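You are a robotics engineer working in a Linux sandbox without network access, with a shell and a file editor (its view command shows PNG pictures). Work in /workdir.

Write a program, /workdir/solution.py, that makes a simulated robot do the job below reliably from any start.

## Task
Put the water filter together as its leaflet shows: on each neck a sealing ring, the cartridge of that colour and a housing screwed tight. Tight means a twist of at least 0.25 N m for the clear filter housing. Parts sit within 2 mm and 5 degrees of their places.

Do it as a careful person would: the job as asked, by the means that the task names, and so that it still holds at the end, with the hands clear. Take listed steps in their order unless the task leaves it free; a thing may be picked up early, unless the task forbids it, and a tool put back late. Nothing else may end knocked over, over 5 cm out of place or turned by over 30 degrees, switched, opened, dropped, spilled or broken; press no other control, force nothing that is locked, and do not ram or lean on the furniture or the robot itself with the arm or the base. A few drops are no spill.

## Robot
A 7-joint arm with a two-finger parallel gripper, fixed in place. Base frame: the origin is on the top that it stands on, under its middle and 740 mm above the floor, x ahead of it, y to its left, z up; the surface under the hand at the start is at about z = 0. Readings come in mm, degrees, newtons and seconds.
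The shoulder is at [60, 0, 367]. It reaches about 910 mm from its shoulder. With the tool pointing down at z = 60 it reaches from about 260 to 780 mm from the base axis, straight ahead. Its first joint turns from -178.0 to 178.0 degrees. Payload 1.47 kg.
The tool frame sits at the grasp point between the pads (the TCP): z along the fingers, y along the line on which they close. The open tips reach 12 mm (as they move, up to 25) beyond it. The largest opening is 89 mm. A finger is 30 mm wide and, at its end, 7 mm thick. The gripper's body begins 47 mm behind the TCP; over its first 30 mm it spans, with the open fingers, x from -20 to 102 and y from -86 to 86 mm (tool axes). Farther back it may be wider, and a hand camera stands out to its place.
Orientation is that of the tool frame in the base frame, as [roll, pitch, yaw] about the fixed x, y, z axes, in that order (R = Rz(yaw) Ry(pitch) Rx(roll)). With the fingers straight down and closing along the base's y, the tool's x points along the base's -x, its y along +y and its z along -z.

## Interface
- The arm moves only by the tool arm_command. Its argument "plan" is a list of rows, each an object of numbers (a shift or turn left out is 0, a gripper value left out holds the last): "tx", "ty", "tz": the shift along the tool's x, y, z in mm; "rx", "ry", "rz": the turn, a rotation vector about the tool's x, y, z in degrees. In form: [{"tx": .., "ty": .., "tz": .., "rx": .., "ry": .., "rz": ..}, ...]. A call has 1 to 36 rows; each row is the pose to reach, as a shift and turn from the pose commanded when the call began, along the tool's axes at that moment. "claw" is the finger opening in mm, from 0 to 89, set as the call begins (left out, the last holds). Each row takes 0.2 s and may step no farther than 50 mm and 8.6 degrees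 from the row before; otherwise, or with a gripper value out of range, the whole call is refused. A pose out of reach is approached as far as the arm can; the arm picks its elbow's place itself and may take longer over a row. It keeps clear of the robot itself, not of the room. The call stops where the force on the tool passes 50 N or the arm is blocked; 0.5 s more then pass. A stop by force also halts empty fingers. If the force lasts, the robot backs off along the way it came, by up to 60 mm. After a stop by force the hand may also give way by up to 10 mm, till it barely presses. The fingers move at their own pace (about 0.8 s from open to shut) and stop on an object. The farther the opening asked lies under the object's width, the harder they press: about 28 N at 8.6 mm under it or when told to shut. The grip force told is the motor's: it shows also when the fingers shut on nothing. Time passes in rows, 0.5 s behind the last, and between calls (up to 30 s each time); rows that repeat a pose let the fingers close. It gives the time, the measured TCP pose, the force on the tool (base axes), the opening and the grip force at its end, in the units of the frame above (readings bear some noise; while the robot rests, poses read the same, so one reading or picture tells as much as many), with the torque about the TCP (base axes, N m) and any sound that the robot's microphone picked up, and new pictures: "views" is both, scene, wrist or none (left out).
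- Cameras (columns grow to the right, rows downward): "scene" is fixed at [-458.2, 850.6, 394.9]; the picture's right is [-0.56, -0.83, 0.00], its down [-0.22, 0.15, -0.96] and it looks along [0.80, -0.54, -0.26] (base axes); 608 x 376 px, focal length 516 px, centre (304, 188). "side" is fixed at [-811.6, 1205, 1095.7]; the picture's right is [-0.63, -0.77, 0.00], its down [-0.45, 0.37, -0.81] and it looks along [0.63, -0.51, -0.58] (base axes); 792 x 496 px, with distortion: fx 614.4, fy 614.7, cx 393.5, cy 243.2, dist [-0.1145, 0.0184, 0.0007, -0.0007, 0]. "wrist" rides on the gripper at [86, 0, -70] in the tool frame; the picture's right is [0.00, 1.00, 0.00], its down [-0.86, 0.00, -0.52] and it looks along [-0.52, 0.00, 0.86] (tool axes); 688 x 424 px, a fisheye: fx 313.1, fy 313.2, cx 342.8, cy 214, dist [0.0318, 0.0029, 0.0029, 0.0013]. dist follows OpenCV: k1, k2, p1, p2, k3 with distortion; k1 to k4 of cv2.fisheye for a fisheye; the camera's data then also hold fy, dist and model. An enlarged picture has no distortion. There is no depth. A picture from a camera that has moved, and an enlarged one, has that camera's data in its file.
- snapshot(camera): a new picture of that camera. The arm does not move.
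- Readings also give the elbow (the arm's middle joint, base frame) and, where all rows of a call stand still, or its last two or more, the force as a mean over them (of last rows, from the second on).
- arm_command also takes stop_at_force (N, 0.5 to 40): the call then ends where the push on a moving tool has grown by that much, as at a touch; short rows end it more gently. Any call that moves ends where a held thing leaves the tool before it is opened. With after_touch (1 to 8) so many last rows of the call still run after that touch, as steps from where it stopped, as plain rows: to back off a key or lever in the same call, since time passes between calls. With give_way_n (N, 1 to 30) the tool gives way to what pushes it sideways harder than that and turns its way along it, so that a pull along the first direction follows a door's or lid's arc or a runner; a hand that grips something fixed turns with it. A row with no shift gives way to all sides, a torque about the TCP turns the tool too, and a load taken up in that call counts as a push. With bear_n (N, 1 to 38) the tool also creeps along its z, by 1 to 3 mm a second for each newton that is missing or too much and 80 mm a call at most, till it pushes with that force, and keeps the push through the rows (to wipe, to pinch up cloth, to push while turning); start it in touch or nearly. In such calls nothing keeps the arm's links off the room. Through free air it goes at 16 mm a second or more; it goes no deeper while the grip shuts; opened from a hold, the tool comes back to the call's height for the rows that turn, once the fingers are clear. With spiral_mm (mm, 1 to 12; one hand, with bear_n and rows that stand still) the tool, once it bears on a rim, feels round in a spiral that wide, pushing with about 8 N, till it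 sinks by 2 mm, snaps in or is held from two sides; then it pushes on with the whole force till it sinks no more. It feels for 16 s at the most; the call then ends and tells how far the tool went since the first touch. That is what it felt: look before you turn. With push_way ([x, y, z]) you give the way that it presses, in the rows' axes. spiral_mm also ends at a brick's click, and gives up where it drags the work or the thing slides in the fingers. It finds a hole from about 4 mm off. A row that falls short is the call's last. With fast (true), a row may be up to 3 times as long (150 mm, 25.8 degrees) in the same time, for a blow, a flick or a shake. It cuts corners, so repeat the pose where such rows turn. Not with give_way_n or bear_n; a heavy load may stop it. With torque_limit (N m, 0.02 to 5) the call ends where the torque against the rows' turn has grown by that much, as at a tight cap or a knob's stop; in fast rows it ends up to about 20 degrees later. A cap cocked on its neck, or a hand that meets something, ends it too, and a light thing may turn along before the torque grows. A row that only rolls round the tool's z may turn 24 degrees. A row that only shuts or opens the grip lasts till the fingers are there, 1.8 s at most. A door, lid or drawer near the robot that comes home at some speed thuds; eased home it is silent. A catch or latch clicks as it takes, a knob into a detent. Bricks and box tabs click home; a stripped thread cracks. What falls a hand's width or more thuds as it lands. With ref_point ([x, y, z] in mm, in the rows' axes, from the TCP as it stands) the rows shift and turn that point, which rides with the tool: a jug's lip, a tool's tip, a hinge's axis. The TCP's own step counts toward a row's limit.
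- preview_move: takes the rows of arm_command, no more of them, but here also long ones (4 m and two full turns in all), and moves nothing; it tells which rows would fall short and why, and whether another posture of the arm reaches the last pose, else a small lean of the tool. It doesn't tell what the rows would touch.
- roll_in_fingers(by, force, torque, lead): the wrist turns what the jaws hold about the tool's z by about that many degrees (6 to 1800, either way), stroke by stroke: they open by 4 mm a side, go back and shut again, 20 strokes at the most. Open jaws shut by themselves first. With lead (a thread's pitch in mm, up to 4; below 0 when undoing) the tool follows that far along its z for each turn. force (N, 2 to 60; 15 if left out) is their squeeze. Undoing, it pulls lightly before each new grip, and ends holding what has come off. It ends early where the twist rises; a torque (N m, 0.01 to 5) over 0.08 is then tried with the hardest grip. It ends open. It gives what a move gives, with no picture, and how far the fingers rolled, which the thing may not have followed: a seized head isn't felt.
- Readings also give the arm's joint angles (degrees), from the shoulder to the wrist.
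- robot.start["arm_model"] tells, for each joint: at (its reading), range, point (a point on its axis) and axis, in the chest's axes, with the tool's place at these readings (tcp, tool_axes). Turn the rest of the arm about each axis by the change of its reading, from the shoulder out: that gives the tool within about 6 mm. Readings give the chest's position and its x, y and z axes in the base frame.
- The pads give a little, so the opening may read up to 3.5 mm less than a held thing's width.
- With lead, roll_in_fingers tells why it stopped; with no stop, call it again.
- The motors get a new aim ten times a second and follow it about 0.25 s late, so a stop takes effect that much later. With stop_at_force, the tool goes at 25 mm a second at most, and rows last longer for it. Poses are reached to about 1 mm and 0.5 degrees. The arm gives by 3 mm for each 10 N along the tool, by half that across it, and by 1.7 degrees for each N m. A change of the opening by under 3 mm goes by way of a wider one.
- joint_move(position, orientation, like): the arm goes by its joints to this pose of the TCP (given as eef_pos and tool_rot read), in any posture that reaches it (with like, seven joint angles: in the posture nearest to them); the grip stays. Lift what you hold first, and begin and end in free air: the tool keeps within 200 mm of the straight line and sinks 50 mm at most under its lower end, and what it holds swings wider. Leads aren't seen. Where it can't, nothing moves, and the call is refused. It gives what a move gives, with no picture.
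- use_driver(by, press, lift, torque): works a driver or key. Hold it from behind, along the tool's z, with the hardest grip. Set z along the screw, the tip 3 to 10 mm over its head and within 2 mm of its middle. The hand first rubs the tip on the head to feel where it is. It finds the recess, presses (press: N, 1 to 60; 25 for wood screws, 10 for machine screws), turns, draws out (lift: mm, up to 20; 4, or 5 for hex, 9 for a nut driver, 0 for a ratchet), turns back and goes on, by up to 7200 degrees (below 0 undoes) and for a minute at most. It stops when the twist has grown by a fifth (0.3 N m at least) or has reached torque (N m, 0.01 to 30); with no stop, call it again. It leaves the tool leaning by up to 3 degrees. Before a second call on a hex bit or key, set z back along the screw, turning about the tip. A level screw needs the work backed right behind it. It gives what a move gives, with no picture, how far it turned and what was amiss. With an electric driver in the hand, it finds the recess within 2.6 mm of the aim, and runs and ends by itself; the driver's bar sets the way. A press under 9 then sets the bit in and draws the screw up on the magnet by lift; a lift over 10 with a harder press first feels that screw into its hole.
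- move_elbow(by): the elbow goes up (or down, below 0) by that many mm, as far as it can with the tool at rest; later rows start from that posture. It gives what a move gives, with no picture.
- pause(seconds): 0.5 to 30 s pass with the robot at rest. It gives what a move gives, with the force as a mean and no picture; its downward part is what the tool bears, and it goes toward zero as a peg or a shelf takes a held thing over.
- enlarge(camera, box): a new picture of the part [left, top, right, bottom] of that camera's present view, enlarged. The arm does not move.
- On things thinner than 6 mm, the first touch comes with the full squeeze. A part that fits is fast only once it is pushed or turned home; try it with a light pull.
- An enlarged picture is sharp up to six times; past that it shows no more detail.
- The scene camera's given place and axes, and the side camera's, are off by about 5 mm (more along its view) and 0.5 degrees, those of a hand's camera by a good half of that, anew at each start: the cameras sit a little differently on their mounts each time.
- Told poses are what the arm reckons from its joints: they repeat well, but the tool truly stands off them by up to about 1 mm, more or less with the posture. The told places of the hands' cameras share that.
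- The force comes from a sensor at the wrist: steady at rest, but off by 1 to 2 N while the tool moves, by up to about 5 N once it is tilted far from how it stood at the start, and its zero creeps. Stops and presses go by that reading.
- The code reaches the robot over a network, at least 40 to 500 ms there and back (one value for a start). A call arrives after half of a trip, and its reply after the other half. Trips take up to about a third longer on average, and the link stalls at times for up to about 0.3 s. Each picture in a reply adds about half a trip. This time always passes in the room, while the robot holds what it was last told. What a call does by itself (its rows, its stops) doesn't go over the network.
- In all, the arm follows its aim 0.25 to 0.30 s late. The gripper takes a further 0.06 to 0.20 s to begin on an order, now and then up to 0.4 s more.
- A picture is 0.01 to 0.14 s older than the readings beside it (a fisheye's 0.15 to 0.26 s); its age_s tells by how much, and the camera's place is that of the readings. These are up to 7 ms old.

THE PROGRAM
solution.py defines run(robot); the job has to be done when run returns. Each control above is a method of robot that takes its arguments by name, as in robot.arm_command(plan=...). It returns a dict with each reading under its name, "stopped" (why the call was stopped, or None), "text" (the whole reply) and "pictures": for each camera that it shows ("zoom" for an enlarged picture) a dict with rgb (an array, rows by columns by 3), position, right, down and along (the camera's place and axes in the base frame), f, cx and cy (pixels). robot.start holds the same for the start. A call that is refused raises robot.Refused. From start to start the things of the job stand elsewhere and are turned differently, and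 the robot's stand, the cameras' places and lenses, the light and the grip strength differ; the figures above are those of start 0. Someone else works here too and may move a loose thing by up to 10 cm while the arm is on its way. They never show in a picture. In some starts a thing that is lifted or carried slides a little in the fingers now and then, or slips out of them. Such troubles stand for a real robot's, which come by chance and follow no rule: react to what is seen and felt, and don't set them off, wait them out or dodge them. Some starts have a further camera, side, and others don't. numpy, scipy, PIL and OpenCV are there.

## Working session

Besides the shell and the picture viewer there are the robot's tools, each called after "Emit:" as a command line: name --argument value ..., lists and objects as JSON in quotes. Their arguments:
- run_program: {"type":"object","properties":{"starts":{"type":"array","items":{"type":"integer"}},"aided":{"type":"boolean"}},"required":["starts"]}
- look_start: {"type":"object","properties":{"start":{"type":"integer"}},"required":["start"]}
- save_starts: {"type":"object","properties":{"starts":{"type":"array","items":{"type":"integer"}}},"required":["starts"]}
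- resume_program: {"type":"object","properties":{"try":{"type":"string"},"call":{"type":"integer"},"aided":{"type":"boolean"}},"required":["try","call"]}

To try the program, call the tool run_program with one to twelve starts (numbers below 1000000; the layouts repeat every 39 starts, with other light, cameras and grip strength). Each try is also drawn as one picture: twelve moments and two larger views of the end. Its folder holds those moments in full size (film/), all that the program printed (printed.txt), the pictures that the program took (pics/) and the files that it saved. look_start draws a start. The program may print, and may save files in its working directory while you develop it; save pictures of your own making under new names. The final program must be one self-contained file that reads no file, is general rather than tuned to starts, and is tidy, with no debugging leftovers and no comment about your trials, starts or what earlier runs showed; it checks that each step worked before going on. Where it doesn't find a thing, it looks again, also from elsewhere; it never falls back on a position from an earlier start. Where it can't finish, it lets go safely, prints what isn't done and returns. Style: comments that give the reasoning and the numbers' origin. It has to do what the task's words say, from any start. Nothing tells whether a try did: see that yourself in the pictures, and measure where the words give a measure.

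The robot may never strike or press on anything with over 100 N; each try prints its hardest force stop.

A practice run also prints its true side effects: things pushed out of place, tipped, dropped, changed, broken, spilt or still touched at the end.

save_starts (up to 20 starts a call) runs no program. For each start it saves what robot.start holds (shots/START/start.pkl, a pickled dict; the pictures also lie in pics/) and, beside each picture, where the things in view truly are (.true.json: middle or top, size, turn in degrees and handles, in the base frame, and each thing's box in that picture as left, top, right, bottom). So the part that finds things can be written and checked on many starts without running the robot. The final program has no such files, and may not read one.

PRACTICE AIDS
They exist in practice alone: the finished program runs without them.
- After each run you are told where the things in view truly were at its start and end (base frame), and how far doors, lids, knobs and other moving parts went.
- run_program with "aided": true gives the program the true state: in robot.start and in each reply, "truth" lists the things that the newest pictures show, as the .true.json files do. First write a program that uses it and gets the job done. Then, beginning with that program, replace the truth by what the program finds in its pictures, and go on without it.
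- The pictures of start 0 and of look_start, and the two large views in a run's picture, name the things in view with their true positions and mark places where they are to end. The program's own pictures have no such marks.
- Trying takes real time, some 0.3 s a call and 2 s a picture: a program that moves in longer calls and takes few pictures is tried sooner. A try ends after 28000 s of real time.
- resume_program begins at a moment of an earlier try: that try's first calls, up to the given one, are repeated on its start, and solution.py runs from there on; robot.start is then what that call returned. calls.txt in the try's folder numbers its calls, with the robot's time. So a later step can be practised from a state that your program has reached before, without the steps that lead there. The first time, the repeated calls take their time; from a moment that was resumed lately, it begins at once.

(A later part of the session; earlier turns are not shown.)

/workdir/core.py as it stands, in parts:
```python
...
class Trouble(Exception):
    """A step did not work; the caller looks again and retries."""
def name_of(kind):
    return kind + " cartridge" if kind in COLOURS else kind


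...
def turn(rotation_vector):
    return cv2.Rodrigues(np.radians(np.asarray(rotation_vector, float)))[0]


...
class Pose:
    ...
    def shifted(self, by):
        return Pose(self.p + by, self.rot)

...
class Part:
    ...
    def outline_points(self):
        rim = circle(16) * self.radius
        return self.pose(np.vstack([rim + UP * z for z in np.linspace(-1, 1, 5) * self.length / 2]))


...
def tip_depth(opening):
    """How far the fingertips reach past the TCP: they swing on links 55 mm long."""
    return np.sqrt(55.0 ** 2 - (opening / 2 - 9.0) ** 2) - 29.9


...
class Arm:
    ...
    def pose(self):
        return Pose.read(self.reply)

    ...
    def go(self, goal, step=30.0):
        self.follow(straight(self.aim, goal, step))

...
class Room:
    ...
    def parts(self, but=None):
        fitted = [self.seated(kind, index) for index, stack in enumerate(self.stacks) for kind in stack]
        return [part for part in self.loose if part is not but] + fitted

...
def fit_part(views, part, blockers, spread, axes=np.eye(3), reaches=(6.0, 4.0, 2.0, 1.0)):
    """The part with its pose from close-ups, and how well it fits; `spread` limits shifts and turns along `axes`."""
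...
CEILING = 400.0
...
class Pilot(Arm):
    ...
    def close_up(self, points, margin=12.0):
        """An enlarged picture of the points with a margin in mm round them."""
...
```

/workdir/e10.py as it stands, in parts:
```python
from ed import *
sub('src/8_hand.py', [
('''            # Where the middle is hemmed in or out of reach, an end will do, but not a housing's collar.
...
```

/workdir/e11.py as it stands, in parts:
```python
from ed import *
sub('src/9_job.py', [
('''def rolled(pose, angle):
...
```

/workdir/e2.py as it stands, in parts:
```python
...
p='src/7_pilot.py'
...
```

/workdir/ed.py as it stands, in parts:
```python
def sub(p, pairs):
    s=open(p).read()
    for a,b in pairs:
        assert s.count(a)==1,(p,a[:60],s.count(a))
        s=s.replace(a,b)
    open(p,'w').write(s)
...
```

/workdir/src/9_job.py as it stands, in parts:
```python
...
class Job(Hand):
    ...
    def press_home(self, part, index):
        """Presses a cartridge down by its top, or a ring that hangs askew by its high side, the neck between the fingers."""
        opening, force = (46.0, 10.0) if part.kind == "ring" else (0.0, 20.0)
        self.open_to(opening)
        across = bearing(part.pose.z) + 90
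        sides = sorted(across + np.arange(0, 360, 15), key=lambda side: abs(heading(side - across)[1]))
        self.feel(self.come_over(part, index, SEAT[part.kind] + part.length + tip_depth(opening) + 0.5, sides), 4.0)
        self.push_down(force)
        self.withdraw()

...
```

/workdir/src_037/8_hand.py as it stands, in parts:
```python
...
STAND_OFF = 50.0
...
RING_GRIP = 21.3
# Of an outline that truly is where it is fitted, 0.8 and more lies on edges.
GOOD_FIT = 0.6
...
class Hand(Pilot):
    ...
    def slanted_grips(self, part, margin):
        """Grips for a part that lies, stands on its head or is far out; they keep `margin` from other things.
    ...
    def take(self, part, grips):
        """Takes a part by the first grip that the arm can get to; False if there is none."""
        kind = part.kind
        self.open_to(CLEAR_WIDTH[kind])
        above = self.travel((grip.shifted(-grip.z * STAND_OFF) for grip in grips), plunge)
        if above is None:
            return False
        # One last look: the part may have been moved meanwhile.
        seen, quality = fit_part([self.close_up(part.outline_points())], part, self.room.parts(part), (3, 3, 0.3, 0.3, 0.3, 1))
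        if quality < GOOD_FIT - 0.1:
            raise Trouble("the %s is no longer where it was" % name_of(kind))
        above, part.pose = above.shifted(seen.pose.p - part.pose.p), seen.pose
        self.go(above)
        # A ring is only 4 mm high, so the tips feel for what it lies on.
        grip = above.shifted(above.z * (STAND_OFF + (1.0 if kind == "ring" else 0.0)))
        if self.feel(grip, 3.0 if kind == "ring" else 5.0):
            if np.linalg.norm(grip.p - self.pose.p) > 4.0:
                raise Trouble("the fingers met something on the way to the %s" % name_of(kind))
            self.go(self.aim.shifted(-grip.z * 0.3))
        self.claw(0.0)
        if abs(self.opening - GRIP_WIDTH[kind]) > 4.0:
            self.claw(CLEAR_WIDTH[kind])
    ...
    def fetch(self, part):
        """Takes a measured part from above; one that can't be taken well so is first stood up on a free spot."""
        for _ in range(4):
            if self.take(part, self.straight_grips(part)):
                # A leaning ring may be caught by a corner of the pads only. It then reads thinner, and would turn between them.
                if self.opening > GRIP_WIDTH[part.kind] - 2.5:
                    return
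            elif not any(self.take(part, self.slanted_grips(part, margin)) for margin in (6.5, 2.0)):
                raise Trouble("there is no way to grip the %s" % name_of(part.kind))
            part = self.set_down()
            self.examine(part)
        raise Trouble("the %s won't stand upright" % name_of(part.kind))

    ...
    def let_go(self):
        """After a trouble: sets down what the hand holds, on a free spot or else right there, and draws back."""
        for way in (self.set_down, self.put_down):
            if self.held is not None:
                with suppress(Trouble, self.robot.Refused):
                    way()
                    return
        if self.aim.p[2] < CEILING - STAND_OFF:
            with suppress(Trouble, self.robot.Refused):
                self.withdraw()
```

```bash
cd /workdir && cat src/7_pilot.py; cat dev_log.py; cat ed.py
```

```text
# ---------------------------------------------------------------- getting about

CAMERA = np.array([86.0, 0.0, -70.0])
# Things are looked at 22 degrees off the tool's z: near the picture's middle, above the fingers.
SIGHT = np.array([-np.sin(np.radians(22)), 0.0, np.cos(np.radians(22))])
# The TCP stays under this height, so that the wrist passes under the shelf.
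CEILING = 400.0
# No loose part stands taller than a housing on the board.
OVER_PARTS = 115.0
# Where work is done, the joints keep within these ranges: well off their stops, and the upper arm not turned over.
USUAL_LOW, USUAL_HIGH = np.array([-165, -80, -115, 20, -165, -80, -162]), np.array([165, 100, 115, 172, 165, 150, 162])
# The joints fly at a leverage of about 12; twice that is asked for on the way, and more where things are touched.
LEVERAGE_ON_WAY, LEVERAGE_AT_WORK = 22.0, 30.0
# Rows leave the posture to the arm; it may end this much more strained than the best one, which is 80 degrees of twist.
SLACK = 8.0
# joint_move's search may miss a clear way, and find it to a posture that is a degree or two off.
NUDGES = np.vstack([np.zeros(7), np.random.default_rng(0).uniform(-2, 2, (5, 7))])


def raised(pose, height):
    """The pose lifted to a height, and drawn inward if the arm (700 mm to the wrist) needs that."""
    if height <= pose.p[2]:
        return pose
    pose = pose.shifted(UP * (height - pose.p[2]))
    wrist = pose((0, 0, -WRIST)) - AXIS
    excess = np.hypot(*wrist[:2]) - np.sqrt(700.0 ** 2 - (wrist[2] - 367) ** 2)
    return pose.shifted(-heading(bearing(wrist)) * excess) if excess > 0 else pose


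def cramped(pose):
    """A cost for places so near the robot that the arm has to fold up."""
    return 0.1 * max(0.0, 300 - flat_distance(pose((0, 0, -WRIST)), AXIS))


def hops(corners, step):
    """Joints along straight lines through the corners, the first left out. In hops this short the arm keeps to those lines."""
    return [joints for a, b in zip(corners, corners[1:]) for joints in np.linspace(a, b, int(np.abs(b - a).max() // step) + 2)[1:]]


def detours(start, goal):
    """Ways of the joints round one corner, where the upper arm is about upright; the shortest first."""
    random = np.random.default_rng(0).uniform(size=(80, 7))
    low, high = np.minimum(start, goal) - (40, 0, 20, 0, 0, 0, 0), np.maximum(start, goal) + (40, 0, 20, 0, 0, 20, 0)
    low[[1, 3]], high[[1, 3]] = (-45, 115), (15, 160)
    corners = np.clip(low + (high - low) * random, USUAL_LOW, USUAL_HIGH)
    return sorted(([start, corner, goal] for corner in corners), key=lambda way: np.linalg.norm(np.diff(way, axis=0), axis=1).sum())


class Pilot(Arm):
    """The arm with its knowledge of the room: plans clear ways and takes pictures."""

    def __init__(self, robot):
        super().__init__(robot)
        self.room = Room()
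        self.mount, self.gain = Pose(), np.ones(3)
        self.camera = Pose.read(robot.start).inverse() @ View(robot.start["pictures"]["wrist"]).told
        self.lens = robot.start["pictures"]["wrist"]
        # Postures to which the arm could not be brought.
        self.refused = []

    def gap(self, pose):
        """The room for the hand and the part in it."""
        balls = hand_balls(self.opening)
        if self.held is not None:
            points = self.held.outline_points()
            balls = np.vstack([balls, np.c_[points, np.zeros(len(points))]])
        return self.room.clearance(placed(balls, pose))

    def link_gap(self, joints):
        return self.room.clearance(self.kinematics.link_balls(joints), stand=False)

    def can_pass(self, track):
        """Whether the arm may pass through these joints; it may always leave the place where it is."""
        leverage = min(LEVERAGE_ON_WAY, 0.8 * self.kinematics.leverage(self.joints))
        margin = min(5.0, self.link_gap(self.joints) - 5)
        return track is not None and all(self.kinematics.leverage(joints) > leverage and self.link_gap(joints) > margin for joints in track)

    def at_ease(self, track):
        return track is not None and all((USUAL_LOW < joints).all() and (joints < USUAL_HIGH).all()
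                                         and self.kinematics.leverage(joints) > LEVERAGE_AT_WORK
                                         and self.link_gap(joints) > 10 for joints in track)

    def can_work(self, joints, goal, work):
        """Whether the arm, with these joints at the goal, follows the path `work` at ease and can rise again."""
        track = self.kinematics.track
        return (self.at_ease([joints]) and self.at_ease(track(work, joints))
                and self.can_pass(track(straight(goal, raised(goal, min(goal.p[2] + 80, 260)), 20.0), joints)))

    def strain(self, joints):
        """A cost for postures that are twisted, folded up, weak, far from the present one, or lean toward the mast's side."""
        change, elbow = np.abs(joints - self.joints), self.kinematics.chain(joints)[0][3]
        return (0.1 * np.abs(joints[[1, 2, 4]]).sum() + 2 * max(0.0, joints[3] - 164) - min(45.0, self.kinematics.leverage(joints))
                + 0.03 * change.max() + 0.06 * change[4:6].sum() + (0.08 * max(0.0, elbow[1] - 40) if joints[1] < 0 else 0.0))

    def postures(self, goal, work):
        """The joints that suit the work at a goal, the best first."""
        usual = [joints for joints in self.kinematics.postures(goal) if (USUAL_LOW < joints).all() and (joints < USUAL_HIGH).all()]
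        return (joints for joints in sorted(usual, key=self.strain) if self.can_work(joints, goal, work))

    def crossings(self, goal, spacing):
        """Ever higher pairs of poses, over the hand and over the goal, with clear ways up and down."""
        # A part is carried low, so that it would not fall far; the empty hand passes over
        # everything, since things may have been moved.
        lowest = max(OVER_PARTS + 35 if self.held is None else 0.0, min(self.aim.p[2], goal.p[2]))
        ends = [(pose, min(6.0, self.gap(pose) - 2)) for pose in (self.aim, goal)]
        for height in np.arange(lowest, max(lowest, CEILING) + 1, spacing):
            if all(self.gap(pose) >= margin for end, margin in ends for pose in straight(end, raised(end, height), 15.0)):
                yield raised(self.aim, height), raised(goal, height)

    def try_rows(self, path, work=()):
        """Follows a path if the arm can pass along it and along `work` after it. Where the joints have far to go, rows are made shorter."""
        track = self.kinematics.track(path, self.joints)
        if track is None:
            return False
        changes = np.abs(np.diff(track, axis=0)).max(1)
        path = [pose for a, b, change in zip([self.aim] + path, path, changes) for pose in divide(a, b, change / 12)]
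        if not (self.can_pass(self.kinematics.track([*path, *work], self.joints)) and self.can_follow([*path, *work])):
            return False
        self.follow(path)
        return True

    def fly(self, goal, work, strain=np.inf):
        """Goes up, across and down to the goal, if the posture that this leads to suits the work there."""
        step = 45.0 if self.held is None else 25.0
        paths = (straight(self.aim, first, step) + sweep(first, last, step, bulge) + straight(last, goal, step)
                 for first, last in self.crossings(goal, 15.0) for bulge in (0.0, 150.0)
                 if all(self.gap(pose) > 12 for pose in [first] + sweep(first, last, 20.0, bulge)))
        for path in itertools.islice(paths, 4):
            track = self.kinematics.track(path, self.joints)
            if track is not None and self.strain(track[-1]) < strain and self.can_work(track[-1], goal, work) and self.try_rows(path, work):
                return True
        return False

    def rise(self, pose, joints, top):
        """The pose and the joints as far on the way from `pose` to `top` as the arm may pass."""
        for higher in straight(pose, top, 20.0):
            following = self.kinematics.track([higher], joints)
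            if not self.can_pass(following):
                break
            pose, joints = higher, following[-1]
        return pose, joints

    def clear_between(self, corners, gap):
        """Whether hand and links have room along straight lines of the joints, and the hand does not dip."""
        kinematics = self.kinematics
        first, last = (kinematics.chain(joints)[2] for joints in (corners[0], corners[-1]))
        gap, link_gap = min(gap, self.gap(first) - 2), min(5.0, self.link_gap(corners[0]) - 5)
        floor = min(first.p[2], last.p[2], OVER_PARTS + 60) - 25
        # A few widely spread samples first, to give up early.
        samples = hops(corners, 4.0)
        passing = ((joints, kinematics.chain(joints)[2]) for start in (4, 0, 2, 6, 1, 5, 3, 7) for joints in samples[start::8])
        return all(pose.p[2] > floor and self.gap(pose) > gap and self.link_gap(joints) > link_gap for joints, pose in passing)

    def joint_route(self, goal, posture, roundabout):
        """A clear way to a chosen posture at the goal: a pose to rise to, and joints to pass through from there; or None."""
        for tops in self.crossings(goal, 80.0 if roundabout else 40.0):
            (first, up), (last, down) = self.rise(self.aim, self.joints, tops[0]), self.rise(goal, posture, tops[1])
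            for corners in detours(up, down) if roundabout else [[up, down]]:
                stops = hops(corners, 45.0)
                if (all(np.abs(joints - other)[:6].max() > 15 for joints in stops for other in self.refused)
                        and (self.held is None or last.p[2] > goal.p[2] + 20) and self.clear_between(corners, 18.0)):
                    return first, stops
        return None

    def hop(self, joints):
        """Goes a short way to a posture by the joints or, failing that, by rows that take the hand the same way."""
        kinematics = self.kinematics
        for aim in joints + NUDGES:
            if self.clear_between([self.joints, aim], 8.0):
                with suppress(self.robot.Refused):
                    self.go_by_joints(kinematics.chain(aim)[2], aim)
                    return True
        poses = [self.aim] + [kinematics.chain(between)[2] for between in hops([self.joints, joints], 4.0)]
        path = [pose for a, b in zip(poses, poses[1:]) for pose in straight(a, b, 30.0)]
        return all(self.gap(pose) > 8 for pose in path) and self.try_rows(path)

    def fly_by_joints(self, goal, work, posture, roundabout):
        """Like `fly`, but across by the joints, so as to arrive in a chosen posture."""
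        route = self.joint_route(goal, posture, roundabout)
        if route is None or not self.try_rows(straight(self.aim, route[0], 25.0)):
            return False
        for joints in route[1]:
            if not self.hop(joints):
                self.refused.append(joints)
                return self.fly(goal, work)
        return self.try_rows(straight(self.aim, goal, 25.0), work)

    def travel(self, goals, work=lambda goal: [], choice=4):
        """Goes to one of the first few goals that have a clear way and from which the path `work(goal)` can be followed.

        Gives that goal, or None.
        """
        options = ((goal, list(itertools.islice(self.postures(goal, work(goal)), 3))) for goal in goals)
        options = (option for option in options if option[1])
        for _ in range(3):
            tried = []
            for goal, postures in itertools.islice(options, choice):
                if self.fly(goal, work(goal), self.strain(postures[0]) + SLACK):
                    return goal
                tried.append((goal, postures))
            ends = sorted(((goal, joints) for goal, postures in tried for joints in postures), key=lambda end: self.strain(end[1]))
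            # Postures of one kind tend to be blocked alike, so no more than two of a kind are tried.
            ends = [end for rank, end in enumerate(ends) if sum(np.abs(end[1] - other)[:6].max() < 25 for _, other in ends[:rank]) < 2]
            for (goal, joints), roundabout in itertools.product(ends[:6], (False, True)):
                if self.fly_by_joints(goal, work(goal), joints, roundabout):
                    return goal
            for goal, _ in tried:
                if self.fly(goal, work(goal)):
                    return goal
        return None

    def viewpoints(self, target, distance, side, leans):
        """Tool poses that show the target, those with the camera nearest to the bearing `side` first."""
        outward = bearing(target - AXIS)
        choices = []
        for twist, (rank, lean) in itertools.product(range(-150, 151, 15), enumerate(leans)):
            rot = tool_down(outward + twist, lean)
            pose = Pose(target - rot @ (CAMERA + SIGHT * distance), rot)
            choices.append((abs(wrap(outward + twist - side)) + 25 * rank + 8 * cramped(pose), pose))
        return (pose for _, pose in sorted(choices, key=lambda item: item[0]) if pose.p[2] < CEILING and self.gap(pose) > 15)

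    def face(self, target, distance, side, leans=(0, 15, -15, 30, -30, 45)):
        """Brings the camera to a distance from the target; False if it can't get there."""
        return self.travel(self.viewpoints(target, distance, side, leans)) is not None

    def wrist_view(self, picture):
        view = View(picture, self.pose, self.opening)
        view.correct(self.mount)
        view.gain = self.gain
        return view

    def snapshot(self):
        return self.wrist_view(self.robot.snapshot(camera="wrist")["pictures"]["wrist"])

    def close_up(self, points, margin=12.0):
        """An enlarged picture of the points with a margin in mm round them."""
        whole = View(self.lens)
        whole.pose = self.pose @ self.mount @ self.camera
        pixels = whole.pixels(points)
        spare = margin * whole.focal[0] / np.linalg.norm(points - whole.pose.p, axis=1).min()
        low = np.clip(pixels.min(0) - spare, 0, whole.size - 40)
        high = np.clip(pixels.max(0) + spare, low + 40, whole.size)
        box = [int(value) for value in np.r_[low, high]]
        return self.wrist_view(self.robot.enlarge(camera="wrist", box=box)["pictures"]["zoom"])


# ---- development tracing (not part of the final program)
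import time as _time, pickle as _pickle, traceback as _tb
np.set_printoptions(suppress=True, precision=1, linewidth=200)
_J = []; _V = [0]; _T0 = _time.time(); _DEPTH = [0]; _N = [0]
def _fmt(o):
    if isinstance(o, Part): return '%s@%s/%s' % (o.kind, o.pose.p, np.round(o.pose.z * 57.3, 0))
    if isinstance(o, Pose): return 'P%s/y%.1f/l%.0f' % (o.p, o.yaw, min(angle_between(o.z, -UP), angle_between(o.z, UP)))
    if isinstance(o, (float, np.floating)): return '%.2f' % o
    if isinstance(o, (tuple, list)): return '(' + ', '.join(map(_fmt, o[:6])) + ')'
    if isinstance(o, View): return 'V'
    if isinstance(o, (int, str, bool, type(None), np.ndarray, np.bool_)): return str(o)
    return '.'
def _log(*a):
    t = _J[0].reply['time'] if _J else 0
    with open('log.txt', 'a') as f: f.write('%4d %5.0f %4.0f ' % (_N[0], t, _time.time() - _T0) + ' ' * _DEPTH[0] + ' '.join(x if isinstance(x, str) else _fmt(x) for x in a) + '\n')
def _wrap(owner, name, args=0, enter=False, state=False):
    fn = globals()[name] if owner is None else getattr(owner, name)
    def w(*a, **k):
        shown = _fmt(list(a[1:1 + args])) if args else ''
        if enter: _log('>' + name, shown); _DEPTH[0] += 1
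        try: r = fn(*a, **k)
        except Exception as e:
            if enter: _DEPTH[0] -= 1
            _log('!' + name, repr(e)[:200]); raise
        if enter: _DEPTH[0] -= 1
        if not enter or r is not None or state:
            j = _J[0] if _J else None
            _log(name, '' if enter else shown, '->', r, *(('|', j.pose, 'w%.1f' % j.opening, 'F', np.array(j.reply['force']), 'J', j.joints.round(), j.reply.get('stopped')) if state else ()))
        return r
    if owner is None: globals()[name] = w
    else: setattr(owner, name, w)
for _n in ('find_base', 'find_leaflet', 'find_napkin', 'find_parts', 'fit_base', 'fit_mount', 'fit_part', 'bore_shade', 'read_labels'): _wrap(None, _n)
_mp = measure_part
def measure_part(*a):
    g = globals(); keep = g['fit_part']; g['fit_part'] = _FP
    try: r = _mp(*a)
    finally: g['fit_part'] = keep
    _log('measure_part', r); return r
_FP = fit_part.__closure__[[c.cell_contents.__class__.__name__ for c in fit_part.__closure__].index('function')].cell_contents
for _n in ('feel', 'push_down', 'claw'): _wrap(Arm, _n, 1, state=True)
_wrap(Pilot, 'travel', state=True); pass
for _n in ('examine', 'take', 'set_down', 'let_go', 'release'): _wrap(Hand, _n, 1, True)
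for _n in ('survey', 'fit', 'place', 'align', 'screw_tight', 'press_home', 'sits_home'): _wrap(Job, _n, 2, True)
_mh = Hand.measure_held
def _measure_held(self, view):
    before = self.held; _mh(self, view); _log('held', before, '=>', self.held)
Hand.measure_held = _measure_held
def _plain(o):
    if isinstance(o, Pose): return ('P', o.p, o.rot)
    if isinstance(o, Part): return ('T', o.kind, _plain(o.pose))
    if isinstance(o, list): return [_plain(x) for x in o]
    return o
def _object(o):
    if isinstance(o, tuple) and isinstance(o[0], str): return Pose(o[1], o[2]) if o[0] == 'P' else Part(o[1], _object(o[2]))
    if isinstance(o, list): return [_object(x) for x in o]
    return o
_ns = Job.next_step
def _next_step(self):
    state = {k: _plain(getattr(self, k)) for k in ('mount', 'gain', 'labels', 'aim', 'camera')}
    state['lens'] = dict(self.lens, rgb=self.lens['rgb'].shape)
    _pickle.dump((state, {k: _plain(v) for k, v in vars(self.room).items()}), open('state_%03d.pkl' % _N[0], 'wb'))
    return _ns(self)
Job.next_step = _next_step
_STATE = None; _LIMIT = 6000
def _make(robot):
    if _STATE is None: job = Job(_Robot(robot))
    else:
        import base64
        _N[0] = _STATE[0]; state, room = _pickle.loads(base64.b64decode(_STATE[1]))
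        state['lens']['rgb'] = np.zeros(state['lens']['rgb'], np.uint8)
        proxy = _Robot(robot); proxy.start = dict(robot.start, pictures={'wrist': state['lens']})
        job = Job(proxy); job.surveyed = True
        for k, v in state.items(): setattr(job, k, _object(v))
        for k, v in room.items(): setattr(job.room, k, _object(v))
    _J.append(job); return job
class _Robot:
    def __init__(self, r): self._r = r; self.start = r.start; self.Refused = r.Refused
    def __getattr__(self, n):
        fn = getattr(self._r, n)
        def w(**k):
            if _time.time() - _T0 > _LIMIT: raise KeyError('time is up')
            try: r = fn(**k)
            except self.Refused as e:
                _log('REFUSED', n, str(e)[:80], np.array(k.get('like', [])).round(), np.array(k.get('position', [])).round()); raise
            _N[0] += 1
            if n in ('roll_in_fingers', 'move_elbow', 'joint_move'): _log(n, np.array(r['eef_pos']), np.array(r['joint angles']).round(), np.array(r['torque']) * 100, r.get('fingers rolled'), r.get('strokes'), r.get('stopped'))
            elif n == 'arm_command' and r.get('stopped') and 'stop_at_force' not in k: _log('STOP', r['stopped'])
            elif n in ('enlarge', 'snapshot'): _log('pic', n)
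            if 'sound' in r: _log('SOUND', str(r['sound']))
            return r
        return w
def run(robot):
    job = _make(robot)
    try:
        job.assemble(); job.finish()
    except Exception:
        _log(_tb.format_exc()); print(_tb.format_exc()[-600:])
    _log('end', job.room.stacks)
def sub(p, pairs):
    s=open(p).read()
    for a,b in pairs:
        assert s.count(a)==1,(p,a[:60],s.count(a))
        s=s.replace(a,b)
    open(p,'w').write(s)
def between(p,a,b,new):
    s=open(p).read(); i=s.index(a); j=s.index(b,i) if b else len(s); open(p,'w').write(s[:i]+new+s[j:])
```

```bash
cd /workdir && python3 - <<'EOF'
from ed import sub
sub('src/8_hand.py', [
("""        # One last look: the part may have been moved meanwhile.
        seen, quality = fit_part([self.close_up(part.outline_points())], part, self.room.parts(part), (3, 3, 0.3, 0.3, 0.3, 1))
        if quality < GOOD_FIT - 0.1:
            raise Trouble("the %s is no longer where it was" % name_of(kind))
        above, part.pose = above.shifted(seen.pose.p - part.pose.p), seen.pose
        self.go(above)
""",
"""        # One last look: the part may have been moved meanwhile. A housing seen end-on shows enough edges
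        # to tell that it is still there, but too few to better the aim.
        seen, quality = fit_part([self.close_up(part.outline_points())], part, self.room.parts(part), (3, 3, 0.3, 0.3, 0.3, 1))
        if quality < GOOD_FIT / 2:
            raise Trouble("the %s is no longer where it was" % name_of(kind))
        if quality > GOOD_FIT - 0.1:
            above, part.pose = above.shifted(seen.pose.p - part.pose.p), seen.pose
        self.go(above)
"""),
("""            elif not any(self.take(part, self.slanted_grips(part, margin)) for margin in (6.5, 2.0)):
""",
"""            elif not any(self.take(part, self.slanted_grips(part, margin)) for margin in GRIP_MARGINS):
"""),
("""# Of an outline that truly""",
"""# The gaps asked for round a grip, in turn. The last one is for a part that is hemmed in: the hand's
# balls are drawn a little large, and the way in is guarded by force.
GRIP_MARGINS = (6.5, 2.0, -2.0)
# Of an outline that truly"""),
("""        if self.aim.p[2] < CEILING - STAND_OFF:
""",
"""        if self.room.board is not None and self.aim.p[2] < CEILING - STAND_OFF:
"""),
])
sub('src/9_job.py', [
("""        opening, force = (46.0, 10.0) if part.kind == "ring" else (0.0, 20.0)
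""",
"""        # The push itself covers a ring's last 6 mm, so the arm need not be at ease that low.
        opening, force, short = (46.0, 10.0, 6.0) if part.kind == "ring" else (0.0, 20.0, 0.5)
"""),
("tip_depth(opening) + 0.5, sides), 4.0)", "tip_depth(opening) + short, sides), 4.0)"),
])
EOF
./build.sh && cat src/4_sight.py src/5_find.py
```

```text
# ---------------------------------------------------------------- pictures

class View:
    """One picture with its camera's model; `tool` is the hand's pose for wrist pictures."""

    def __init__(self, picture, tool=None, opening=None):
        self.rgb = picture["rgb"]
        u, _, v = np.linalg.svd(np.array([picture["right"], picture["down"], picture["along"]], float).T)
        self.told = self.pose = Pose(picture["position"], u @ v)
        self.focal = np.array([picture["f"], picture.get("fy", picture["f"])], float)
        self.centre = np.array([picture["cx"], picture["cy"]], float)
        self.model, self.lens = picture.get("model"), picture.get("dist")
        self.tool, self.opening = tool, opening
        self.size = np.array(self.rgb.shape[1::-1])
        self.gain = np.ones(3)

    def correct(self, mount):
        """Applies the error of the camera's mount, a small pose in the tool frame."""
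        self.pose = self.tool @ mount @ self.tool.inverse() @ self.told

    def bend(self, square):
        k = self.lens
        if self.model == "fisheye":
            return 1 + square * (k[0] + square * (k[1] + square * (k[2] + square * k[3])))
        return 1 + square * (k[0] + square * k[1]) if self.model else 1.0

    def pixels(self, points):
        """Where points show; those behind the camera or past the lens's range land far outside."""
        q = self.pose.local(points)
        across = np.hypot(q[..., :1], q[..., 1:2]) + 1e-9
        angle = np.minimum(np.arctan2(across, q[..., 2:]), 1.5)
        radius = angle if self.model == "fisheye" else np.tan(angle)
        return q[..., :2] / across * radius * self.bend(np.minimum(radius, 1.3) ** 2) * self.focal + self.centre

    def rays(self, pixels):
        q = (np.asarray(pixels, float) - self.centre) / self.focal
        bent = np.linalg.norm(q, axis=-1, keepdims=True) + 1e-9
        radius = bent
        for _ in range(6):
            radius = bent / self.bend(radius ** 2)
        angle = radius if self.model == "fisheye" else np.arctan(radius)
        return np.concatenate([q / bent * np.sin(angle), np.cos(angle)], -1) @ self.pose.rot.T

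    def on_level(self, pixels, z):
        rays = self.rays(pixels)
        return self.pose.p + rays * (z - self.pose.p[2]) / np.minimum(rays[..., 2:], -0.05)

    def shows(self, pixels, border=0):
        return ((pixels >= border) & (pixels <= self.size - 1 - border)).all(-1)

    def sample(self, image, pixels):
        """The image's values at the pixels, and 0 outside it."""
        flat = np.asarray(pixels, np.float32).reshape(-1, 2)
        padded = np.zeros((-(-len(flat) // 1024) * 1024, 2), np.float32)
        padded[:len(flat)] = np.clip(flat, -9, 9999)
        values = cv2.remap(image, padded.reshape(-1, 1024, 2), None, cv2.INTER_LINEAR)
        return values.reshape((-1,) + image.shape[2:])[:len(flat)].reshape(pixels.shape[:-1] + image.shape[2:])

    def scale(self, points):
        """Pixels for each mm at the points."""
        return self.focal[0] / np.linalg.norm(points - self.pose.p, axis=-1)

    def paint(self, mask, points):
        """Clears the mask over a convex body, given by points all along its edges."""
        hull = cv2.convexHull(np.clip(self.pixels(points), -3000, 3000).astype(np.int32))
        cv2.fillConvexPoly(mask, hull, 0.0)

    @cached_property
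    def free(self):
        """1 where the picture shows the room, 0 on the fingers and outside the fisheye's circle."""
        mask = np.ones(self.rgb.shape[:2], np.float32)
        if self.model == "fisheye":
            mask *= cv2.circle(np.zeros_like(mask), tuple(self.centre.astype(int)), int(self.focal[0] * 1.08), 1.0, -1)
        if self.tool is not None:
            balls = finger_balls(self.opening)
            for side, radius in itertools.product((-1, 1), set(balls[:, 3])):
                picked = balls[(balls[:, 1] * side > 0) & (balls[:, 3] == radius), :3]
                corners = picked[:, None] + (radius + 0.5) * grid(*[(-1, 1)] * 3)
                self.paint(mask, self.tool(corners.reshape(-1, 3)))
        return mask

    @cached_property
    def tones(self):
        """Redness, blueness and brightness as logarithms; grey things have neither of the first two."""
        blurred = cv2.GaussianBlur(self.rgb.astype(np.float32), (0, 0), 0.7 if self.model else 1.3)
        r, g, b = np.log(np.moveaxis(blurred * self.gain.astype(np.float32), -1, 0) + 4)
        return np.dstack([r - g, b - g, g])

    @cached_property
    def likeness(self):
        """For each kind of thing, how much each pixel has its colour, from 0 to 1.

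        The limits lie between the redness and blueness measured on the things: ring 0.7 and
        -0.15, orange 0.5 and -0.9, wood 0.25 and -0.45, board -0.26 and -0.17, deck -0.13
        and 0.07, the housing's blue -0.45 and 0.4.
        """
        red, blue, light = np.moveaxis(self.tones, -1, 0)
        light = np.exp(light)
        # Grey things take on some of the board's green and the table's brown; dark ones are grainy.
        green, brown, grain = -0.84 * red - 0.54 * blue, 0.54 * red - 0.84 * blue, 2 / light
        grey = ramp(np.abs(green - 0.02) - grain, 0.18, 0.11) * ramp(np.abs(brown - 0.05) - grain, 0.15, 0.1)
        return {"ring": ramp(red, 0.33, 0.48) * ramp(blue, -0.45, -0.3),
                "housing": np.maximum(ramp(blue - red, 0.33, 0.52), 0.35 * ramp(blue, -0.1, -0.02) * ramp(light, 50, 70)),
                "orange": ramp(red, 0.3, 0.4) * ramp(blue, -0.55, -0.68),
                "white": grey * ramp(light, 65, 115),
                "black": grey * ramp(light, 120, 80),
                "deck": ramp(np.hypot(red + 0.13, blue - 0.07), 0.1, 0.06) * ramp(light, 70, 110)}


def ramp(value, zero, one):
    return np.clip((value - zero) / (one - zero), 0, 1)


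# ---------------------------------------------------------------- finding things by their colours

def greenness(rgb):
    r, g, b = np.moveaxis(cv2.GaussianBlur(rgb.astype(np.float32), (0, 0), 1.0) + 2, -1, 0)
    # In the dark the grain alone gives any hue.
    return (ramp(np.minimum(g / r, g / b), 1.06, 1.14) * ramp(g, 40, 60)).astype(np.float32)


def find_board(views, guess=None):
    """Lays the green of all pictures on the board's plane and fits the board's rectangle to it."""
    cell = 5.0
    steps = np.arange(-1000, 1000, cell)
    points = np.c_[grid(steps, steps), np.full(len(steps) ** 2, BOARD_TOP)]
    green, bare = np.zeros(len(points), np.float32), np.zeros(len(points), np.float32)
    for view in views:
        pixels = view.pixels(points)
        r, _, b = np.moveaxis(view.rgb.astype(np.float32) + 2, -1, 0)
        green += view.sample(greenness(view.rgb), pixels)
        # Bare wood tells where the board is not; anything else may be hiding it.
        bare += view.sample(ramp(r / b, 1.7, 2.0), pixels)
    evidence = ((green - bare) / np.maximum(green + bare, 1)).reshape(len(steps), -1)
    inside = np.c_[grid(*(np.linspace(-h + 3, h - 3, int(h / 4)) for h in BOARD_HALF)), np.zeros(92 * 37)]

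    def misfit(x):
        cells = (Pose.flat(*x)(inside)[:, :2] - steps[0]) / cell
        return -map_coordinates(evidence, cells.T, order=1).mean()

    if guess is None:
        count, labels, stats, _ = cv2.connectedComponentsWithStats(
            cv2.morphologyEx((evidence > 0.4).astype(np.uint8), cv2.MORPH_CLOSE, np.ones((9, 9), np.uint8)))
        if count < 2:
            return None
        middle = np.argwhere(labels == 1 + stats[1:, cv2.CC_STAT_AREA].argmax()).mean(0) * cell + steps[0]
        starts = sorted((np.r_[middle, yaw] for yaw in range(0, 180, 10)), key=misfit)[:3]
    else:
        starts = [np.r_[guess.p[:2], guess.yaw]]
    best = min((minimize(misfit, x, method="Nelder-Mead",
                         options={"initial_simplex": x + np.vstack([np.zeros(3), np.diag([50, 50, 8])]),
                                  "xatol": 0.3, "fatol": 1e-4}) for x in starts), key=lambda result: result.fun)
    if best.fun > -0.2:
        return None
    board = Pose.flat(*best.x)
    return board if board.local(AXIS)[1] < 0 else Pose.flat(*best.x + (0, 0, 180))


def white_balance(views, board):
    """Gains that bring the board to its green in white light, which leaves grey things grey."""
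    points = board(grid(np.linspace(-350, 350, 30), np.linspace(-130, 130, 12), [BOARD_TOP]))
    greens = [view.sample(view.rgb, view.pixels(points))[view.sample(greenness(view.rgb), view.pixels(points)) > 0.8]
              for view in views]
    return np.array([100.0, 130.0, 109.0]) / np.median(np.vstack(greens), 0)


def silhouette(eyes, radius, low, high, count):
    """The outline of a cylinder on the z axis as seen from each eye: points and their tangents."""
    facing = np.arctan2(eyes[:, 1:2], eyes[:, :1])
    grazing = np.arccos(np.minimum(radius / np.hypot(eyes[:, :1], eyes[:, 1:2]), 1))
    shares = (np.arange(count) + 0.5) / count * 2 - 1
    angles, heights = [], []
    for z, outward in ((low, -1), (high, 1)):
        # An end that faces the eye adds its far edge, the other end its near edge.
        angles.append(facing + np.where((eyes[:, 2:] - z) * outward > 0, np.pi + shares * (np.pi - grazing), shares * grazing))
        heights.append(np.full(count, z))
    along = max(1, int(count * (high - low) / (3 * radius)))
    for side in (-1, 1):
        angles.append(facing + side * grazing + np.zeros(along))
        heights.append(low + (high - low) * (np.arange(along) + 0.5) / along)
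    cos, sin = np.cos(np.hstack(angles)), np.sin(np.hstack(angles))
    tangents = np.dstack([-sin, cos, 0 * cos])
    tangents[:, 2 * count:] = UP
    return np.dstack([radius * cos, radius * sin, np.hstack(heights) + 0 * cos]), tangents


def part_pattern(kind, eyes):
    """Groups of points of a part's frame, each with a weight: above 0 in its colour, below 0 beside it."""
    radius, length = SIZE[kind]
    if kind == "ring":
        return [(circle(20) * 24, 1.0), (circle(14) * 32, -0.6), (circle(8) * 15, -0.4)]
    if kind == "housing":
        mouth = -length / 2
        collar = np.vstack([circle(12) * 23.5 + UP * (mouth + z) for z in (4, 13)])
        return [(collar, 0.75), (circle(3) * 3 + UP * (length / 2 - 2), 0.2),
                (silhouette(eyes, radius - 8, mouth + 30, length / 2 - 10, 4)[0], 0.5),
                (silhouette(eyes, radius + 5, mouth - 5, length / 2 + 3, 6)[0], -0.6),
                (silhouette(eyes, radius + 5, mouth - 5, COLLAR[2] + 4, 8)[0], -0.6)]
    return [(silhouette(eyes, radius - 4, 4 - length / 2, length / 2 - 4, 6)[0], 1.0),
            (silhouette(eyes, radius + 4, -4 - length / 2, length / 2 + 4, 6)[0], -0.8)]


def base_pattern(_):
    deck = grid(np.linspace(-120, 150, 19), (-26, 30), [DECK])
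    beside = np.vstack([grid(np.linspace(-120, 150, 10), (BODY_LOW[1] - 30, BODY_HIGH[1] + 30), [DECK]),
                        grid((BODY_LOW[0] - 25, BODY_HIGH[0] + 25), (-35, -15, 5, 25), [DECK])])
    labels = np.vstack([grid(x + np.linspace(-16, 16, 5), LABEL_Y + np.array([-3, 3]), [DECK]) for x in NECK_X])
    between = grid((-120, -50, -35, 35, 50, 120, 135, 150), (LABEL_Y, 0), [DECK])
    necks = np.vstack([circle(8) * NECK_OUTER + (x, 0, RIM - 3) for x in NECK_X])
    return [(deck, 0.5), (between, 0.5), (beside, -0.5), (labels, -0.3), (necks, -0.2)]


def leaflet_face(across, up):
    """Points of the leaflet's face, at mm across it and at shares of its height."""
    x, share = grid(across, up).T
    return np.c_[x, share * LEAFLET_RUN, share * LEAFLET_HEIGHT]


def leaflet_pattern(_):
    across, up = np.linspace(-1, 1, 15) * (LEAFLET_HALF - 5), np.linspace(0.3, 0.9, 8)
    inside = np.vstack([leaflet_face(across, [0.02]), leaflet_face(across[[0, -1]], up)])
    beside = np.vstack([leaflet_face(across, [0.0]) - (0, 8, 0), leaflet_face(across[[0, -1]] * 1.05, up)])
    return [(leaflet_face(across, up), 0.4), (inside, 0.6), (beside, -0.6)]


class Evidence:
    """How much of one colour several pictures show at given points."""

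    def __init__(self, views, colour, masks=None, blur=0.0):
        self.views = views
        masks = masks or [view.free for view in views]
        self.maps = [np.dstack([view.likeness[colour] * mask, mask]).astype(np.float32) for view, mask in zip(views, masks)]
        if blur:
            self.maps = [cv2.GaussianBlur(image, (0, 0), blur) for image in self.maps]

    def share(self, points, widen):
        """The share of the pictures that show the colour within `widen` pixels of each point."""
        kernel = cv2.getStructuringElement(cv2.MORPH_ELLIPSE, (2 * widen + 1,) * 2)
        total = sum(view.sample(cv2.dilate(image, kernel), view.pixels(points)) for view, image in zip(self.views, self.maps))
        return total[..., 0] / (total[..., 1] + 0.7)

    def match(self, pattern, places, turns):
        """How well the pattern fits at each of many poses: near 1 at best, near 0 on anything even."""
        totals = 0
        for view, image in zip(self.views, self.maps):
            groups = pattern(np.einsum("nij,ni->nj", turns, view.pose.p - places))
            totals = totals + np.array([view.sample(image, view.pixels(points @ turns.transpose(0, 2, 1) + places[:, None])).mean(1)
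                                        for points, _ in groups])
        return np.array([weight for _, weight in groups]) @ (totals[..., 0] / (totals[..., 1] + 0.2))

    def search(self, pattern, start, shift, angle, rounds=7, count=300):
        """The best pose near `start` and its match, by random trials that close in on the best so far."""
        random = np.random.default_rng(0)
        places, turns, matches = start.p[None], start.rot[None], np.array([-9.0])
        for step in range(rounds):
            size = 0.6 ** step
            parents = random.integers(len(places), size=count * (3 if step == 0 else 1))
            moved = places[parents] + random.normal(size=(len(parents), 3)) * shift * size
            turned = Rotation.from_rotvec(random.normal(size=(len(parents), 3)) * angle * size, degrees=True).as_matrix() @ turns[parents]
            places, turns = np.vstack([places, moved]), np.vstack([turns, turned])
            matches = np.r_[matches, self.match(pattern, moved, turned)]
            best = np.argsort(-matches)[:max(3, 20 - 3 * step)]
            places, turns, matches = places[best], turns[best], matches[best]
        return Pose(places[0], turns[0]), matches[0]


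def table_points(board, step, heights):
    return board(grid(*(np.arange(-h, h, step) for h in TABLE_HALF), heights))


def find_base(views, board):
    evidence = Evidence(views, "deck", blur=1.5)
    points = table_points(board, 6.0, [DECK])
    points = points[(evidence.share(points, 1) > 0.55) & (board.local(points)[:, 0] > -450)]
    if len(points) < 100:
        return None
    middle = np.median(points, 0)
    along = bearing(np.linalg.svd(points - middle, full_matrices=False)[2][0])
    tries = [evidence.search(base_pattern, Pose.flat(*middle[:2], along + flip), (18, 18, 0), (0, 0, 6)) for flip in (0, 180)]
    base, match = max(tries, key=lambda found: found[1])
    return base if match > 0.45 else None


def find_leaflet(views, board):
    """The leaflet stands behind the board and faces it; the pose is at the middle of its lower edge."""
    start = board @ Pose((0, BOARD_HALF[1] + 40, 0))
    leaflet, match = Evidence(views, "white", blur=1.5).search(leaflet_pattern, start, (70, 70, 0), (0, 0, 5), rounds=9)
    return leaflet if match > 0.45 else None


def find_napkin(views, board):
    """The checked napkin is red and white close together; gives its middle and its radius."""
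    points = table_points(board, 8.0, [12.0])
    share = np.minimum(*(Evidence(views, colour).share(points, 6) for colour in ("ring", "white")))
    points = points[(share > 0.55) & (np.abs(board.local(points)[:, :2]) > BOARD_HALF - 10).any(1)]
    if len(points) < 60:
        return None
    middle = np.median(points, 0)
    reach = np.linalg.norm(points - middle, axis=1)
    return middle * (1, 1, 0), float(np.percentile(reach[reach < 160], 97))


def open_mask(view, room):
    """Leaves out what has the parts' colours: walls, the plate, the leaflet, the napkin, necks and labels."""
    mask = view.free.copy()
    if view.model:
        pixels = grid(np.arange(view.size[1]), np.arange(view.size[0]))[:, ::-1]
        mask *= (np.abs(room.board.local(view.on_level(pixels, 0))[:, :2]) < TABLE_HALF).all(1).reshape(mask.shape)
    view.paint(mask, grid(*(np.linspace(low - 8, high + 8, 6) for low, high in zip(PLATE_LOW, PLATE_HIGH))))
    if room.leaflet is not None:
        across = np.linspace(-1, 1, 12) * (LEAFLET_HALF + 4)
        view.paint(mask, room.leaflet(grid(across, (0, LEAFLET_DEPTH), [0])))
        for low in np.arange(0, 1, 0.25):
            view.paint(mask, room.leaflet(leaflet_face(across, [low, low + 0.26])))
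    if room.napkin is not None:
        view.paint(mask, room.napkin[0] + circle(16) * room.napkin[1] * 0.7)
    for x in NECK_X:
        view.paint(mask, room.base(circle(12) * NECK_OUTER + (x, 0, RIM - 3)))
        view.paint(mask, room.base(grid(x + LABEL_HALF[0] * np.array([-1, 1]), LABEL_Y + LABEL_HALF[1] * np.array([-1, 1]), [DECK])))
    return mask


def find_parts(views, masks, room, kind, wanted):
    """Up to `wanted` parts of a kind, in any pose, the clearest first."""
    evidence = Evidence(views, kind, masks, blur=1.0)
    points = table_points(room.board, 8.0, np.arange(6.0, 80, 12))
    points = points[(room.support_distance(points) > 0) & (room.fixture_distance(points) > 0)]
    shares = evidence.share(points, 4)
    points, shares = points[shares > 0.45], shares[shares > 0.45]
    found = []
    for _ in range(wanted + 6):
        if len(points) == 0 or sum(match > 0.6 for _, match in found) >= wanted:
            break
        # Among equally good points, the middle of the biggest cluster is the likeliest part.
        top = np.argsort(-shares)[:400]
        crowd = (np.linalg.norm(points[top, None] - points[top], axis=2) < 30).sum(1)
        seed = points[top[np.argmax(shares[top] * np.minimum(crowd, 40))]]
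        pose, match = search_part(evidence, room, kind, seed)
        if abs(room.support_distance(Part(kind, pose).outline_points()).min()) > 14:
            match = 0.0
        if match > 0.35 and all(np.linalg.norm(pose.p - other.pose.p) > 25 for other, _ in found):
            found.append((Part(kind, pose), match))
        keep = (np.linalg.norm(points - seed, axis=1) > 30) & (part_distance(points, Part(kind, pose)) > (25 if match > 0.35 else 0))
        points, shares = points[keep], shares[keep]
    return sorted(found, key=lambda item: -item[1])[:wanted]


def search_part(evidence, room, kind, seed):
    """The best pose of a part near a point of its colour: standing, lying or anything between."""
    radius, length = SIZE[kind]
    # The colour of a housing is at its collar, so its pose is searched about that.
    anchor = UP * (-43.0 if kind == "housing" else 0.0)

    def pattern(eyes):
        return [(points - anchor, weight) for points, weight in part_pattern(kind, eyes + anchor)]

    floor = room.floor(seed)[0]
    standing = Pose(np.r_[seed[:2], floor + length / 2] + anchor)
    lying = Pose.along(np.r_[seed[:2], floor + radius], heading(0))
    tries = [evidence.search(pattern, standing, (16, 16, 4), 0.0, rounds=4, count=80),
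             evidence.search(pattern, lying, (14, 14, 2), (0, 0, 120), rounds=5, count=150)]
    if kind == "housing":
        other_way = Pose(tries[1][0].p, turn(UP * 180) @ tries[1][0].rot)
        tries.append(evidence.search(pattern, other_way, (3, 3, 1), (0, 0, 8), rounds=3, count=60))
    pose, match = max(tries, key=lambda found: found[1])
    tries = [evidence.search(pattern, pose, 3.0, 4.0, rounds=4, count=80)]
    if match < 0.6:
        tries.append(evidence.search(pattern, Pose(seed), 14.0, 70.0, rounds=8, count=200))
    pose, match = max(tries, key=lambda found: found[1])
    return Pose.along(pose(-anchor), pose.z), match
```

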